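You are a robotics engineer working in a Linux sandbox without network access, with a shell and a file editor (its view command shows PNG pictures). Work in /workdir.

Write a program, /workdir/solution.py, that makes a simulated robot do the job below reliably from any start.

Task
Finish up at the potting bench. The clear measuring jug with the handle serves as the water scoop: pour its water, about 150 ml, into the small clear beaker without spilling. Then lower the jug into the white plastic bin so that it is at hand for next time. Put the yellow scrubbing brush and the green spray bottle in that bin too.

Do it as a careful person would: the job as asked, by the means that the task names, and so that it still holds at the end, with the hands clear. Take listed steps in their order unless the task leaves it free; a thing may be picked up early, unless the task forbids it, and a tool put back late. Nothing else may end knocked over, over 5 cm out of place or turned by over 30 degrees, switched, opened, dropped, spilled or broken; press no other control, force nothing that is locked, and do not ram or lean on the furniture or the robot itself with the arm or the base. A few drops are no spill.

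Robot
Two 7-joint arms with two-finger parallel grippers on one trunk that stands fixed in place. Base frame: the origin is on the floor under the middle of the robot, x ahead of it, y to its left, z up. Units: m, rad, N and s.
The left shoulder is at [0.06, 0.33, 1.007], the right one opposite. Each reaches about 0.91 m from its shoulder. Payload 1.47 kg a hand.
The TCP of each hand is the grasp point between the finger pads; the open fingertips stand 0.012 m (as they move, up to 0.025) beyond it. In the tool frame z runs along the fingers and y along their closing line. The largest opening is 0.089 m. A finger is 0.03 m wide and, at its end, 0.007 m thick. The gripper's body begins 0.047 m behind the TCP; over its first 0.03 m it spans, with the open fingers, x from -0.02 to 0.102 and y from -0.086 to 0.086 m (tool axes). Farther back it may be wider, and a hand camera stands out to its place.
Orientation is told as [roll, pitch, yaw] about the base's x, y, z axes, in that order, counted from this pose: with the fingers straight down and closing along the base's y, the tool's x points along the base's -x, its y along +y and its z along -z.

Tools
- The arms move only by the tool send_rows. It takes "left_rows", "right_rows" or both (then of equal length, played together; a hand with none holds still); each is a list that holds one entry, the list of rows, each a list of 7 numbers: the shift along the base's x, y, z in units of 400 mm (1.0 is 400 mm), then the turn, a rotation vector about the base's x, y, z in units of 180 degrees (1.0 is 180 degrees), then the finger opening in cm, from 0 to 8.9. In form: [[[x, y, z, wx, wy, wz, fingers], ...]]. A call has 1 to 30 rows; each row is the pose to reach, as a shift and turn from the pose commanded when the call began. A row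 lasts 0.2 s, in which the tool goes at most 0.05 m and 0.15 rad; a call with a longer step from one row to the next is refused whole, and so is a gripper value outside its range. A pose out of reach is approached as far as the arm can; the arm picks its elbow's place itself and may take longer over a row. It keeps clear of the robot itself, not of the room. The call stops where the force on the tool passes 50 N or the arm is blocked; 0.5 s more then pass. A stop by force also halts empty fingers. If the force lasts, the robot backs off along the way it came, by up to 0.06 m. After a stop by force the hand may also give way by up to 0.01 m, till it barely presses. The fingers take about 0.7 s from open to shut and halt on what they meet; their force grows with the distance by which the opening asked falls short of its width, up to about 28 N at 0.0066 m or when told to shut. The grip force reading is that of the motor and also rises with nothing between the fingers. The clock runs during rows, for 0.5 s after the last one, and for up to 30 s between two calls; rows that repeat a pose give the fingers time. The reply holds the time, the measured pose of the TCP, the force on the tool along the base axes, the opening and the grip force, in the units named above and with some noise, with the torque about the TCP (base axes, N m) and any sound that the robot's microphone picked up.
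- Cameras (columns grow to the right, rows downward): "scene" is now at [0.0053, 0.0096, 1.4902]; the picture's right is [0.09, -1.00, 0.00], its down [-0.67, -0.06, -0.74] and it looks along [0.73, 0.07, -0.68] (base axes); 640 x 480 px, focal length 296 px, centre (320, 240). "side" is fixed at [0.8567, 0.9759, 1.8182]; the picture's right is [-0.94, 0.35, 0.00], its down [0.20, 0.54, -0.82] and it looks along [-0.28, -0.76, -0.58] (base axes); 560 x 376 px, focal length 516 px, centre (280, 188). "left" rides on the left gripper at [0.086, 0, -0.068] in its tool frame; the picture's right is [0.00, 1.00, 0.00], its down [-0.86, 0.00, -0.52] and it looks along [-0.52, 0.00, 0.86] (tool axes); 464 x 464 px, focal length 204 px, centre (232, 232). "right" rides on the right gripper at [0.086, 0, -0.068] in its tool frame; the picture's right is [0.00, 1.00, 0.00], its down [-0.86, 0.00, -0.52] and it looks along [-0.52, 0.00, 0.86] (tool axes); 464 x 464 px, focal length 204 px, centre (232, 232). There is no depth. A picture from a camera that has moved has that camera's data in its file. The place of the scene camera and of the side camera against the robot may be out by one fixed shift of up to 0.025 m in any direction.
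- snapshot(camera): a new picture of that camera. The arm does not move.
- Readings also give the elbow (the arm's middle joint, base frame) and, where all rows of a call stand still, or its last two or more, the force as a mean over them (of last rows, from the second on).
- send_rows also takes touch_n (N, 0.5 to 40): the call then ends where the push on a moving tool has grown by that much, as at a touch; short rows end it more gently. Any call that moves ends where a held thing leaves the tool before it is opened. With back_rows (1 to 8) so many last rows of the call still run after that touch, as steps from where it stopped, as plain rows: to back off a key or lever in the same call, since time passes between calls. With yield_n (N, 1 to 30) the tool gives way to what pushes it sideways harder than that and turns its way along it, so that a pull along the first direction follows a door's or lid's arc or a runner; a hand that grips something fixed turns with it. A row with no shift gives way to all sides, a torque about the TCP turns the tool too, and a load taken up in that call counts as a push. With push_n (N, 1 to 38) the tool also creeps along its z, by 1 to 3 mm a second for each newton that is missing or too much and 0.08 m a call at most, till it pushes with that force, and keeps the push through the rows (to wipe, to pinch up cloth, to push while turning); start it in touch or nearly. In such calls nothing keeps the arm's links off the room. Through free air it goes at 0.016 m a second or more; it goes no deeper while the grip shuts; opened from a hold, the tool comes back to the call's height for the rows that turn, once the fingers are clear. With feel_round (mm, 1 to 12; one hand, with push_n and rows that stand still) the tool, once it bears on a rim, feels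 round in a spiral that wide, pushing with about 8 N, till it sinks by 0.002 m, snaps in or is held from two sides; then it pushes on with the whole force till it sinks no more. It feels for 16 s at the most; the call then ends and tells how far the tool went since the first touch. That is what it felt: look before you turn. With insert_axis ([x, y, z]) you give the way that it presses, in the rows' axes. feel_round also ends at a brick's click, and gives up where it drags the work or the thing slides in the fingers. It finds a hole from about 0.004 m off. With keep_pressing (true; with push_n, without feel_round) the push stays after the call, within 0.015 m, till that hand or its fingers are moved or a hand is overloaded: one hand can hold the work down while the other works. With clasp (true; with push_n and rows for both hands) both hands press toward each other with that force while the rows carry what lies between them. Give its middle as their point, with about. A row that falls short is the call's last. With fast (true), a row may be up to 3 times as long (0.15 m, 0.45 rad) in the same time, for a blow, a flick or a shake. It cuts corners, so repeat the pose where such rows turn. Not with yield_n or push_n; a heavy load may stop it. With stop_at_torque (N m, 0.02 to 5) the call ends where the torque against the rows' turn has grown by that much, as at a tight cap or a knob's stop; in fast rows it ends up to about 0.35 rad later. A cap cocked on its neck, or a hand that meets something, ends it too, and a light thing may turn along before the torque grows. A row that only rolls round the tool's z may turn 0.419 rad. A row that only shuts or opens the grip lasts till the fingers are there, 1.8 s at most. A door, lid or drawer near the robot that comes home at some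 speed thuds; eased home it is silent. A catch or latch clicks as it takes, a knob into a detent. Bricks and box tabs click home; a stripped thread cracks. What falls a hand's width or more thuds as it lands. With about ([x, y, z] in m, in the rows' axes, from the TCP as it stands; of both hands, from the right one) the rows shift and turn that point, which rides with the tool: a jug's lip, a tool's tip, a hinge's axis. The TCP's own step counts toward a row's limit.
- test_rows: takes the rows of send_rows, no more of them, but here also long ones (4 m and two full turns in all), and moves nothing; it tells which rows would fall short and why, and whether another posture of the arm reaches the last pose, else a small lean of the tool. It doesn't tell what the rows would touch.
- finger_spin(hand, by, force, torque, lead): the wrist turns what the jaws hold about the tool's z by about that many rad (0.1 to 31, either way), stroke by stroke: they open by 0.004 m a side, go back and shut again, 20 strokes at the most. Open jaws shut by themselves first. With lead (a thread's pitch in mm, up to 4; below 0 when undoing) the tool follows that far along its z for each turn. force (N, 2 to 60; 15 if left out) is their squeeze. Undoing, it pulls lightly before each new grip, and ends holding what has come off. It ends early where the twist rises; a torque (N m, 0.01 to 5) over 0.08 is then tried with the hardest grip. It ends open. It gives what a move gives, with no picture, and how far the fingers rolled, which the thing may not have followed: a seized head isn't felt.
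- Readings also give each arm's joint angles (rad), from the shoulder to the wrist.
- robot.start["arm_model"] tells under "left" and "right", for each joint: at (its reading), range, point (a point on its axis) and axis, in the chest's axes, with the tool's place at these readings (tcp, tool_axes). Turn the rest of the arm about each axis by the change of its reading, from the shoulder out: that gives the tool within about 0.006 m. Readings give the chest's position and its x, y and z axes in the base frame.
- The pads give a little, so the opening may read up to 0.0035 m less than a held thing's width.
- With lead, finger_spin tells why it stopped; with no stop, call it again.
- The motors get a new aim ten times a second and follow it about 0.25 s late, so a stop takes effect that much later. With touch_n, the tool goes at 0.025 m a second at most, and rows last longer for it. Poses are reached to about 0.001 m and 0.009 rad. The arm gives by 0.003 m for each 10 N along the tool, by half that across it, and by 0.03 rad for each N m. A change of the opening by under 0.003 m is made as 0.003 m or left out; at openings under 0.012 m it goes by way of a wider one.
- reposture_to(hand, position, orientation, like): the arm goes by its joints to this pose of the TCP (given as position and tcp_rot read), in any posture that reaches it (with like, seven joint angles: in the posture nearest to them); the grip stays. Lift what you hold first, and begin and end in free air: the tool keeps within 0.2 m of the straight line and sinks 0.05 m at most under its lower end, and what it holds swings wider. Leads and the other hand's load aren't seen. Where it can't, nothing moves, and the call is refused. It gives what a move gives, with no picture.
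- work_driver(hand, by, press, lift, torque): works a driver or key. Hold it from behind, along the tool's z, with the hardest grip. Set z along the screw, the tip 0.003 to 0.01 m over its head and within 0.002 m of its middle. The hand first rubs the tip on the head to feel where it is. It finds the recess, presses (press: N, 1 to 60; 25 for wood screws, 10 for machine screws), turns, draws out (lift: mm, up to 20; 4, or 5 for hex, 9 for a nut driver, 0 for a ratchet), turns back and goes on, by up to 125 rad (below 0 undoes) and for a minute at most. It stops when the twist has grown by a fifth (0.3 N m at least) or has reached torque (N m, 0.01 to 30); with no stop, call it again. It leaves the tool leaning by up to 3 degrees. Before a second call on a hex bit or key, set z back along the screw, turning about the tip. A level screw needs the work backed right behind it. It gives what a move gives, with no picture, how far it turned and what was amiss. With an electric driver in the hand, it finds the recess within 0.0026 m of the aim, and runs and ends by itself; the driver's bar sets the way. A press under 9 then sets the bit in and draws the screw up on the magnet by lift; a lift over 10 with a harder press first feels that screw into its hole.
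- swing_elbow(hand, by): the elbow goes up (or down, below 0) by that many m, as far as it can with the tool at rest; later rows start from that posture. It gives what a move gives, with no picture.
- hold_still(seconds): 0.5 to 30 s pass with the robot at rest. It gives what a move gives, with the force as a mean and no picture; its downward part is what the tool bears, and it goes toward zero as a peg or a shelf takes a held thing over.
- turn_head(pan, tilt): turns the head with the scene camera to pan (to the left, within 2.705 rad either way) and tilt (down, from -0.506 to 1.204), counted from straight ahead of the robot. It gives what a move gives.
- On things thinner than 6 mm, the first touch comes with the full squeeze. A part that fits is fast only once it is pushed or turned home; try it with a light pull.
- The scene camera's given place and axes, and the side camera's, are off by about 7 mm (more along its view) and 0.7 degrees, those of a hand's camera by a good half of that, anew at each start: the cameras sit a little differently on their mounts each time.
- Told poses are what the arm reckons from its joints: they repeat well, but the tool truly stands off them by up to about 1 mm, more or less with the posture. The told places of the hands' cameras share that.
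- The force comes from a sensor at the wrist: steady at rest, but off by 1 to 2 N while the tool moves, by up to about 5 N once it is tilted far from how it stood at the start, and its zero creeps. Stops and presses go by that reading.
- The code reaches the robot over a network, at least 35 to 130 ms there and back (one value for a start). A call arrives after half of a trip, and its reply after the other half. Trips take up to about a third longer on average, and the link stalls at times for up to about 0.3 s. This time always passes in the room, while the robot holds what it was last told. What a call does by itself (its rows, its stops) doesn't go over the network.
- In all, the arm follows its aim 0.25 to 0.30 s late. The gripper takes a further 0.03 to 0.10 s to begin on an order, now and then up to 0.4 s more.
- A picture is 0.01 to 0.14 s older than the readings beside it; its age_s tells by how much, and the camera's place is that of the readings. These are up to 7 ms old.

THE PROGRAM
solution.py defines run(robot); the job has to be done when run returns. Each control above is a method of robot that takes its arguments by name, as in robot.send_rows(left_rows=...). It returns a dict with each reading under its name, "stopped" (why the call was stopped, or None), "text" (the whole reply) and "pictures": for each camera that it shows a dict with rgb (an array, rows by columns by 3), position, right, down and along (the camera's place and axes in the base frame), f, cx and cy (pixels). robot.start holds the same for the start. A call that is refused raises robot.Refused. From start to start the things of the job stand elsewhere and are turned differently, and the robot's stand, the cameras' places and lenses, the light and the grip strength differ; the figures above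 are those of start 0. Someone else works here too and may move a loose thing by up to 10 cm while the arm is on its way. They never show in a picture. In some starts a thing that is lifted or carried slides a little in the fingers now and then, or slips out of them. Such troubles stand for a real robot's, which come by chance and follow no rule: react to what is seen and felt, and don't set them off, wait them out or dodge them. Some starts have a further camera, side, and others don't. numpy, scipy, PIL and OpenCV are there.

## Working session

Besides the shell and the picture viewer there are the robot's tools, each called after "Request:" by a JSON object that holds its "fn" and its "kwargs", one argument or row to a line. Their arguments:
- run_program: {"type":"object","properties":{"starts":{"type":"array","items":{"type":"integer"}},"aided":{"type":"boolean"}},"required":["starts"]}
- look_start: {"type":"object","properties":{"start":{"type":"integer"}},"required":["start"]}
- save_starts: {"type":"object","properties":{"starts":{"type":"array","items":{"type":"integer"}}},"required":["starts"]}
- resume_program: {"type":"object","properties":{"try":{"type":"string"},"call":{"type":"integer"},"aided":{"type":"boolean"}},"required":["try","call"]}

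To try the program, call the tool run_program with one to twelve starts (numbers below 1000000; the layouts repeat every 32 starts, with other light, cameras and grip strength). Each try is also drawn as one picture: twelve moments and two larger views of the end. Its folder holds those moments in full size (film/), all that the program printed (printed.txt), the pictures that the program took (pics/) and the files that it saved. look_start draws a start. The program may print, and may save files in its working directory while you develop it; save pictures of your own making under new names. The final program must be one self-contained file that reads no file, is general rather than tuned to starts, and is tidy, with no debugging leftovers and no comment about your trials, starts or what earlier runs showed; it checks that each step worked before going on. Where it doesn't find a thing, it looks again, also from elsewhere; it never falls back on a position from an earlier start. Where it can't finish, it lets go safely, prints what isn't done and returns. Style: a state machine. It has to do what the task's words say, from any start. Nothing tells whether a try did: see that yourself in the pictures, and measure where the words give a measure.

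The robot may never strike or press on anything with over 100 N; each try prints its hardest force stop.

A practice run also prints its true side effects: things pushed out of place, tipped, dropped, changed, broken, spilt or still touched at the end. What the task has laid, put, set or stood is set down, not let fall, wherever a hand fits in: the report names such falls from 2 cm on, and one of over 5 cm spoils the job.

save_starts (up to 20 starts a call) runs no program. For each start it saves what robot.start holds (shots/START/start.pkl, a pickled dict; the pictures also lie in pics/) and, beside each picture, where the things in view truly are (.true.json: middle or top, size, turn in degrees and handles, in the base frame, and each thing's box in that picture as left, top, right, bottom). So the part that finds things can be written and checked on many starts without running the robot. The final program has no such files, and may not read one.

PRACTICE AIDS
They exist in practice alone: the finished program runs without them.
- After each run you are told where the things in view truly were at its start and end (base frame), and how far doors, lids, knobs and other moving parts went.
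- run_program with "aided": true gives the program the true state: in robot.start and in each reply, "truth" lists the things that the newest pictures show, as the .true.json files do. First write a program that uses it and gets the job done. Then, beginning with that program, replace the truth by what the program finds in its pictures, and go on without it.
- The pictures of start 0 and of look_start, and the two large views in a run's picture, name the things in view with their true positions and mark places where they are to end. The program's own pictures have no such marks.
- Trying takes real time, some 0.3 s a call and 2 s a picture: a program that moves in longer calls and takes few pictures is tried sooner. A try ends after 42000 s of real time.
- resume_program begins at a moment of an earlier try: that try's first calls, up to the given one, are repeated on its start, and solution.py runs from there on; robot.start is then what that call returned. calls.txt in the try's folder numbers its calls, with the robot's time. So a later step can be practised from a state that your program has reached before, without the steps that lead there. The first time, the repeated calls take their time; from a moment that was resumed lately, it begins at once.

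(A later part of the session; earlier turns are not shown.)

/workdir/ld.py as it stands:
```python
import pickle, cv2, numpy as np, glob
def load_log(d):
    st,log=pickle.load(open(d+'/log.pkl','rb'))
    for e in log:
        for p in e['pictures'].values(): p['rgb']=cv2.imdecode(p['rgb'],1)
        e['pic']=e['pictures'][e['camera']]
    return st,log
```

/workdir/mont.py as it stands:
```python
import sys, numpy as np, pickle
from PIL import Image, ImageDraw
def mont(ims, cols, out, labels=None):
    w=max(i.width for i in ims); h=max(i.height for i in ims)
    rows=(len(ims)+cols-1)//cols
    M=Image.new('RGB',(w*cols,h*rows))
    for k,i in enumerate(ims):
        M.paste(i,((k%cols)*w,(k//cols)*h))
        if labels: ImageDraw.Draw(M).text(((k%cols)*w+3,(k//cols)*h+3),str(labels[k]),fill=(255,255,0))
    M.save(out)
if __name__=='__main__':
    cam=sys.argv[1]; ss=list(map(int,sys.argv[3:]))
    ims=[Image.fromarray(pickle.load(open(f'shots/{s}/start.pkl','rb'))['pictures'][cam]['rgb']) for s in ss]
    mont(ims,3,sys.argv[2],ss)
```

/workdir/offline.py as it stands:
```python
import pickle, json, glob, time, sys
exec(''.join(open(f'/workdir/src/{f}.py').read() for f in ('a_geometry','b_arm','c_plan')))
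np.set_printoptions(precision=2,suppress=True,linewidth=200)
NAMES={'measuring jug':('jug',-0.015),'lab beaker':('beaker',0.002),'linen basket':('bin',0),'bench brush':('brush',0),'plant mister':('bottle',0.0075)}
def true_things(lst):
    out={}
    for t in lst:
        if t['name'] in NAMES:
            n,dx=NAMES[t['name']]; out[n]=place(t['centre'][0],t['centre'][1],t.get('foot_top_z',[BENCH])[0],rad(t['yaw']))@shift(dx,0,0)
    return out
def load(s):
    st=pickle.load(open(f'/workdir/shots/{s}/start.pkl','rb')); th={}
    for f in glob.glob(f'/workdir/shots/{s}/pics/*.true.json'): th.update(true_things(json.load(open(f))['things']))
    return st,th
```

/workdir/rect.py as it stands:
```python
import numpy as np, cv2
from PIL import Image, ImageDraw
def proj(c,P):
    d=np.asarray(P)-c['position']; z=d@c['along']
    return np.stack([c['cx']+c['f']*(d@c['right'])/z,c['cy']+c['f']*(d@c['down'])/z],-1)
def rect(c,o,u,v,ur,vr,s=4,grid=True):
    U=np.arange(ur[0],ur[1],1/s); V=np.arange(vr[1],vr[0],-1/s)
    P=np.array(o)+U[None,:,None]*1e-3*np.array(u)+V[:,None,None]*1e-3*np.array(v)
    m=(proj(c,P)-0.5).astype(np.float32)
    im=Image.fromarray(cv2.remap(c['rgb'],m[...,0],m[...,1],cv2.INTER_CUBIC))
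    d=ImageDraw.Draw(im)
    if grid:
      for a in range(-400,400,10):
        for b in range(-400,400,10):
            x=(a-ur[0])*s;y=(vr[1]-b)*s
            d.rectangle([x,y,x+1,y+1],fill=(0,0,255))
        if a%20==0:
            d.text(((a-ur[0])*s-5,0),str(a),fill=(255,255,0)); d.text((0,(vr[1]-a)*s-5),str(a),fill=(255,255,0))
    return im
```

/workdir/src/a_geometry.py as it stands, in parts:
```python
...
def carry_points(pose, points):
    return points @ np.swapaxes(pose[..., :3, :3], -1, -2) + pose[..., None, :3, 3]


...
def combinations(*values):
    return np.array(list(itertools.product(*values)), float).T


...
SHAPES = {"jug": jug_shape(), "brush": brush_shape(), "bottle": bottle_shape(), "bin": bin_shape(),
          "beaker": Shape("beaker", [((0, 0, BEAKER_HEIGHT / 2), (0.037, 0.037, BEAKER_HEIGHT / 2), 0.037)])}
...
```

View /workdir/v/a.png

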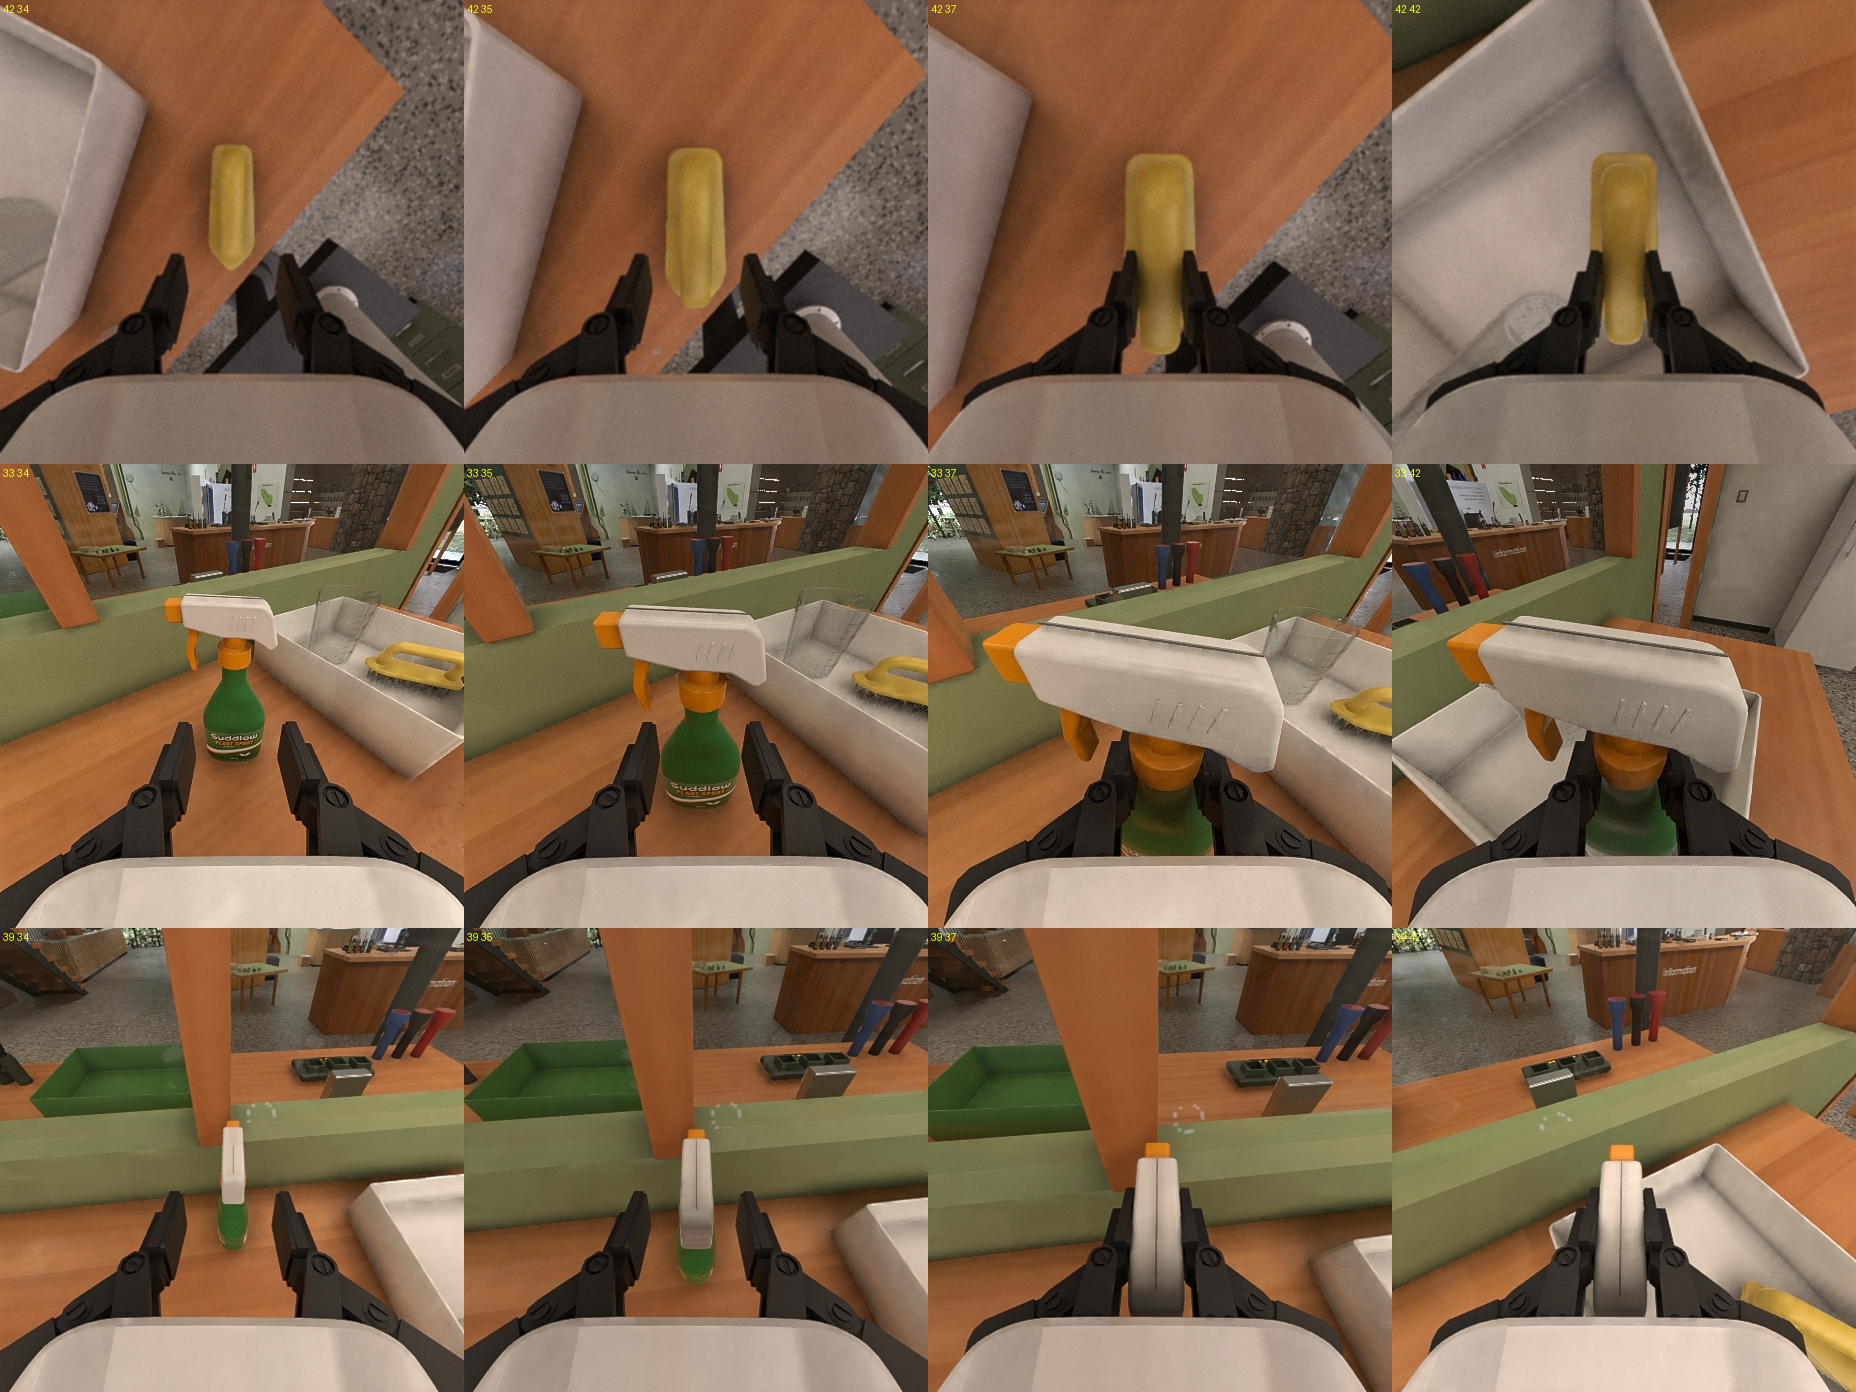

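```bash
cd /workdir && export OMP_NUM_THREADS=1 && cat > col.py <<'EOF'
from offline import *
from ld import *
from rect import proj
import glob
def mask(p,parts,T):
    m=np.zeros(p['rgb'].shape[:2],np.uint8)
    for q in parts:
        P=carry_points(T,q)
        if ((P-p['position'])@p['along']).min()<0.02: continue
        cv2.fillConvexPoly(m,cv2.convexHull(np.round(proj(p,P)-0.5).astype(np.int32)),1)
    return cv2.erode(m,np.ones((3,3),np.uint8))>0
def stat(p,m):
    c=np.log(p['rgb'][m].astype(float)+4)
    if len(c)==0: return np.full(3,np.nan)
    return np.median(np.c_[c[:,0]-c[:,1],c[:,2]-c[:,1],c[:,1]],0)
rows=[]
for s in range(32):
    st,th=load(s)
    for cam in ('left','right','scene'):
        p=st['pictures'][cam]; r=[]
        c=np.log(p['rgb'].astype(float)+4)
        m=mask(p,[combinations((0.42,0.6),(-0.4,0.4),(0.9,)).T],np.eye(4))&(c[...,0]-c[...,2]>0.3)&(c[...,0]>4.3)
        r.append(stat(p,m))
        m=mask(p,[SHAPES['bin'].parts[0][1]*(.8,.8,.8)],th['bin'])&(c[...,1]>4.5); r.append(stat(p,m))
        m=mask(p,[q for _,q in SHAPES['brush'].parts],th['brush'])&(c[...,1]>4.3); r.append(stat(p,m))
        m=mask(p,[SHAPES['bottle'].parts[0][1]*(.7,.7,.5)+(0,0,0.06)],th['bottle']); r.append(stat(p,m))
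        rows.append(r)
        if cam=='left': print(s,cam,*np.round(r,2))
R=np.array(rows); 
print('raw',np.nanmedian(R,0),np.nanstd(R,0))
D=R-R[:,:1]; print('rel wood',np.nanmedian(D,0),np.nanquantile(D,0.1,axis=0),np.nanquantile(D,0.9,axis=0))
EOF
python3 col.py 2>&1 | grep -v Warn
```

```text
0 left [ 0.52 -0.51  4.63] [ 0.14 -0.13  5.2 ] [ 0.31 -0.88  4.85] [-0.49 -0.81  4.53]
1 left [ 0.44 -0.49  4.64] [ 0.09 -0.11  5.11] [ 0.23 -0.81  4.97] [-0.53 -0.73  4.44]
2 left [ 0.42 -0.46  4.68] [ 0.05 -0.05  5.2 ] [ 0.2  -0.78  4.99] [-0.58 -0.62  4.63]
3 left [ 0.45 -0.48  4.66] [ 0.07 -0.1   5.22] [ 0.22 -0.78  5.08] [-0.51 -0.7   4.56]
4 left [ 0.48 -0.52  4.6 ] [ 0.12 -0.12  4.98] [ 0.24 -0.85  4.91] [-0.49 -0.67  4.45]
5 left [ 0.43 -0.43  4.74] [ 0.06 -0.07  5.23] [ 0.2  -0.75  5.05] [-0.56 -0.65  4.62]
6 left [ 0.46 -0.5   4.66] [ 0.07 -0.09  5.2 ] [ 0.21 -0.81  5.06] [-0.51 -0.65  4.62]
7 left [ 0.42 -0.52  4.88] [ 0.06 -0.11  5.29] [ 0.21 -0.79  5.08] [-0.5  -0.73  4.71]
8 left [ 0.44 -0.43  4.91] [ 0.08 -0.08  5.29] [ 0.22 -0.69  5.2 ] [-0.49 -0.7   4.68]
9 left [ 0.43 -0.46  4.64] [ 0.06 -0.08  5.2 ] [ 0.05 -0.08  5.09] [-0.57 -0.75  4.51]
10 left [ 0.49 -0.52  4.63] [ 0.1  -0.12  5.13] [ 0.32 -0.89  4.8 ] [-0.51 -0.79  4.45]
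11 left [ 0.46 -0.51  4.63] [ 0.08 -0.08  5.14] [ 0.23 -0.81  4.97] [-0.38 -0.54  4.49]
12 left [ 0.47 -0.59  4.52] [ 0.1  -0.19  5.02] [ 0.22 -0.94  4.93] [-0.56 -0.82  4.42]
13 left [ 0.43 -0.44  4.57] [ 0.07 -0.08  5.21] [ 0.22 -0.8   4.88] [-0.55 -0.68  4.39]
14 left [ 0.45 -0.44  4.7 ] [ 0.07 -0.05  5.23] [ 0.2  -0.77  5.15] [-0.59 -0.68  4.64]
15 left [ 0.44 -0.45  4.65] [ 0.07 -0.1   5.19] [ 0.24 -0.8   4.89] [-0.51 -0.61  4.58]
16 left [ 0.43 -0.48  4.69] [ 0.08 -0.12  5.15] [ 0.22 -0.91  4.93] [-0.49 -0.7   4.51]
17 left [ 0.45 -0.47  4.61] [ 0.08 -0.09  5.13] [ 0.23 -0.84  4.94] [-0.53 -0.66  4.52]
18 left [ 0.41 -0.49  4.7 ] [ 0.04 -0.1   5.19] [nan nan nan] [-0.59 -0.75  4.54]
19 left [ 0.41 -0.43  4.74] [ 0.06 -0.09  5.25] [ 0.21 -0.76  4.99] [-0.54 -0.67  4.56]
20 left [ 0.41 -0.47  4.56] [ 0.03 -0.07  5.14] [nan nan nan] [-0.57 -0.63  4.5 ]
21 left [ 0.44 -0.49  4.72] [ 0.08 -0.11  5.11] [ 0.22 -0.83  4.96] [-0.48 -0.66  4.6 ]
22 left [ 0.51 -0.51  4.51] [ 0.14 -0.14  4.98] [nan nan nan] [-0.48 -0.76  4.34]
23 left [ 0.42 -0.5   4.62] [ 0.05 -0.08  5.22] [ 0.2  -0.77  4.98] [-0.59 -0.72  4.52]
24 left [ 0.43 -0.45  4.64] [ 0.06 -0.07  5.19] [ 0.19 -0.78  5.05] [-0.57 -0.65  4.58]
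25 left [ 0.43 -0.43  4.63] [ 0.06 -0.06  5.24] [ 0.2 -0.7  5. ] [-0.54 -0.67  4.49]
26 left [ 0.44 -0.47  4.53] [ 0.08 -0.1   5.02] [ 0.21 -0.76  4.9 ] [-0.56 -0.79  4.33]
27 left [ 0.33 -0.37  4.69] [-0.02 -0.04  5.14] [ 0.12 -0.71  5.  ] [-0.67 -0.67  4.51]
28 left [ 0.43 -0.49  4.81] [ 0.07 -0.1   5.3 ] [ 0.21 -0.8   5.09] [-0.53 -0.66  4.75]
29 left [ 0.4  -0.45  4.93] [ 0.04 -0.09  5.45] [ 0.19 -0.73  5.14] [-0.05 -0.31  4.09]
30 left [ 0.44 -0.47  4.62] [ 0.06 -0.07  5.13] [ 0.21 -0.74  4.91] [-0.51 -0.61  4.58]
31 left [ 0.44 -0.48  4.57] [ 0.08 -0.11  5.11] [ 0.23 -0.85  4.84] [-0.53 -0.67  4.37]
raw [[ 0.43 -0.47  4.65]
 [ 0.06 -0.09  5.19]
 [ 0.21 -0.79  4.98]
 [-0.51 -0.66  4.51]] [[0.03 0.04 0.1 ]
 [0.03 0.03 0.1 ]
 [0.04 0.09 0.09]
 [0.22 0.2  0.33]]
rel wood [[ 0.    0.    0.  ]
 [-0.37  0.39  0.53]
 [-0.23 -0.32  0.31]
 [-0.95 -0.19 -0.15]] [[ 0.    0.    0.  ]
 [-0.39  0.36  0.46]
 [-0.25 -0.36  0.24]
 [-1.01 -0.27 -0.67]] [[ 0.    0.    0.  ]
 [-0.35  0.42  0.58]
 [-0.21 -0.27  0.4 ]
 [-0.41  0.29 -0.05]]
```

```bash
cd /workdir && export OMP_NUM_THREADS=1 && python3 - <<'EOF'
import pickle
from mont import mont
from PIL import Image
ims=[];lab=[]
for s in (1,5,9,22):
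    st=pickle.load(open(f'shots/{s}/start.pkl','rb'))
    for h in ('left','right'):
        ims.append(Image.fromarray(st['pictures'][h]['rgb']).crop((60,240,404,464)).resize((860,560),Image.BICUBIC)); lab.append(f'{s} {h}')
mont([ims[i] for i in (0,3,4,7)],2,'v/a.png',[lab[i] for i in (0,3,4,7)])
EOF
```

```text
(no output)
```

View /workdir/v/a.png

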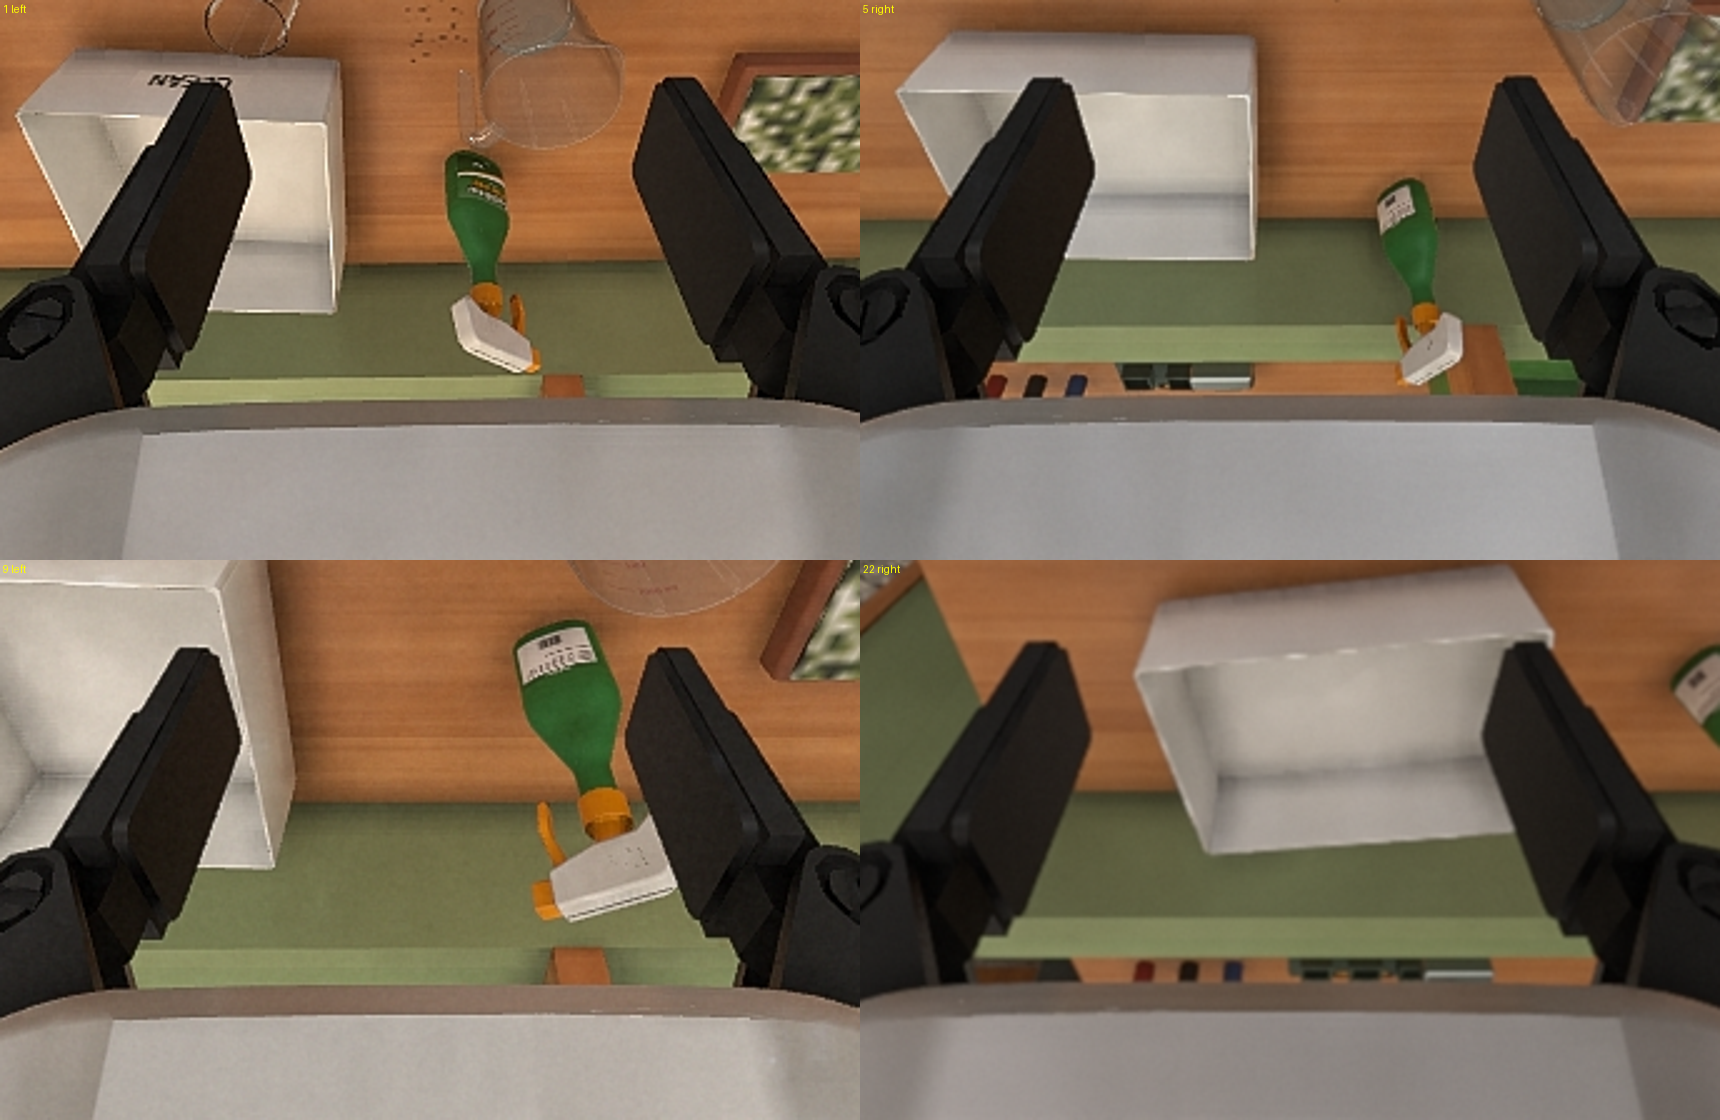

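```bash
cd /workdir && export OMP_NUM_THREADS=1 && python3 - <<'EOF'
from ld import *
from mont import mont
from rect import proj
from PIL import Image
ims=[];lab=[]
def g(x,lo,hi): return Image.fromarray(np.clip((x-lo)/(hi-lo)*255,0,255).astype(np.uint8)).convert('RGB')
for s,i,r in ((42,1,60),(37,1,60),(60,3,100),(60,12,150)):
    st,log=load_log(f'runs/011_start{s}'); e=log[i]
    t=[t for t in e['truth'] if t['name']=='measuring jug'][0]
    u,v=proj(e['pic'],np.array(t['centre'])).astype(int); u=max(u,r)
    c=e['pic']['rgb'][v-r:v+r,u-r:u+r]; l=np.log(c.astype(np.float32)+4); f=c.astype(np.float32)
    hp=lambda x:cv2.GaussianBlur(x,(0,0),0.7)-cv2.GaussianBlur(x,(0,0),2.5)
    ims+=[i.resize((460,460),Image.BICUBIC) for i in (Image.fromarray(c),g(l[...,2]-l[...,0],-1.1,0),g(hp(l[...,2]),-0.12,0.12),g(hp(l[...,0]),-0.12,0.12))]
mont(ims,4,'v/a.png')
EOF
```

```text
(no output)
```

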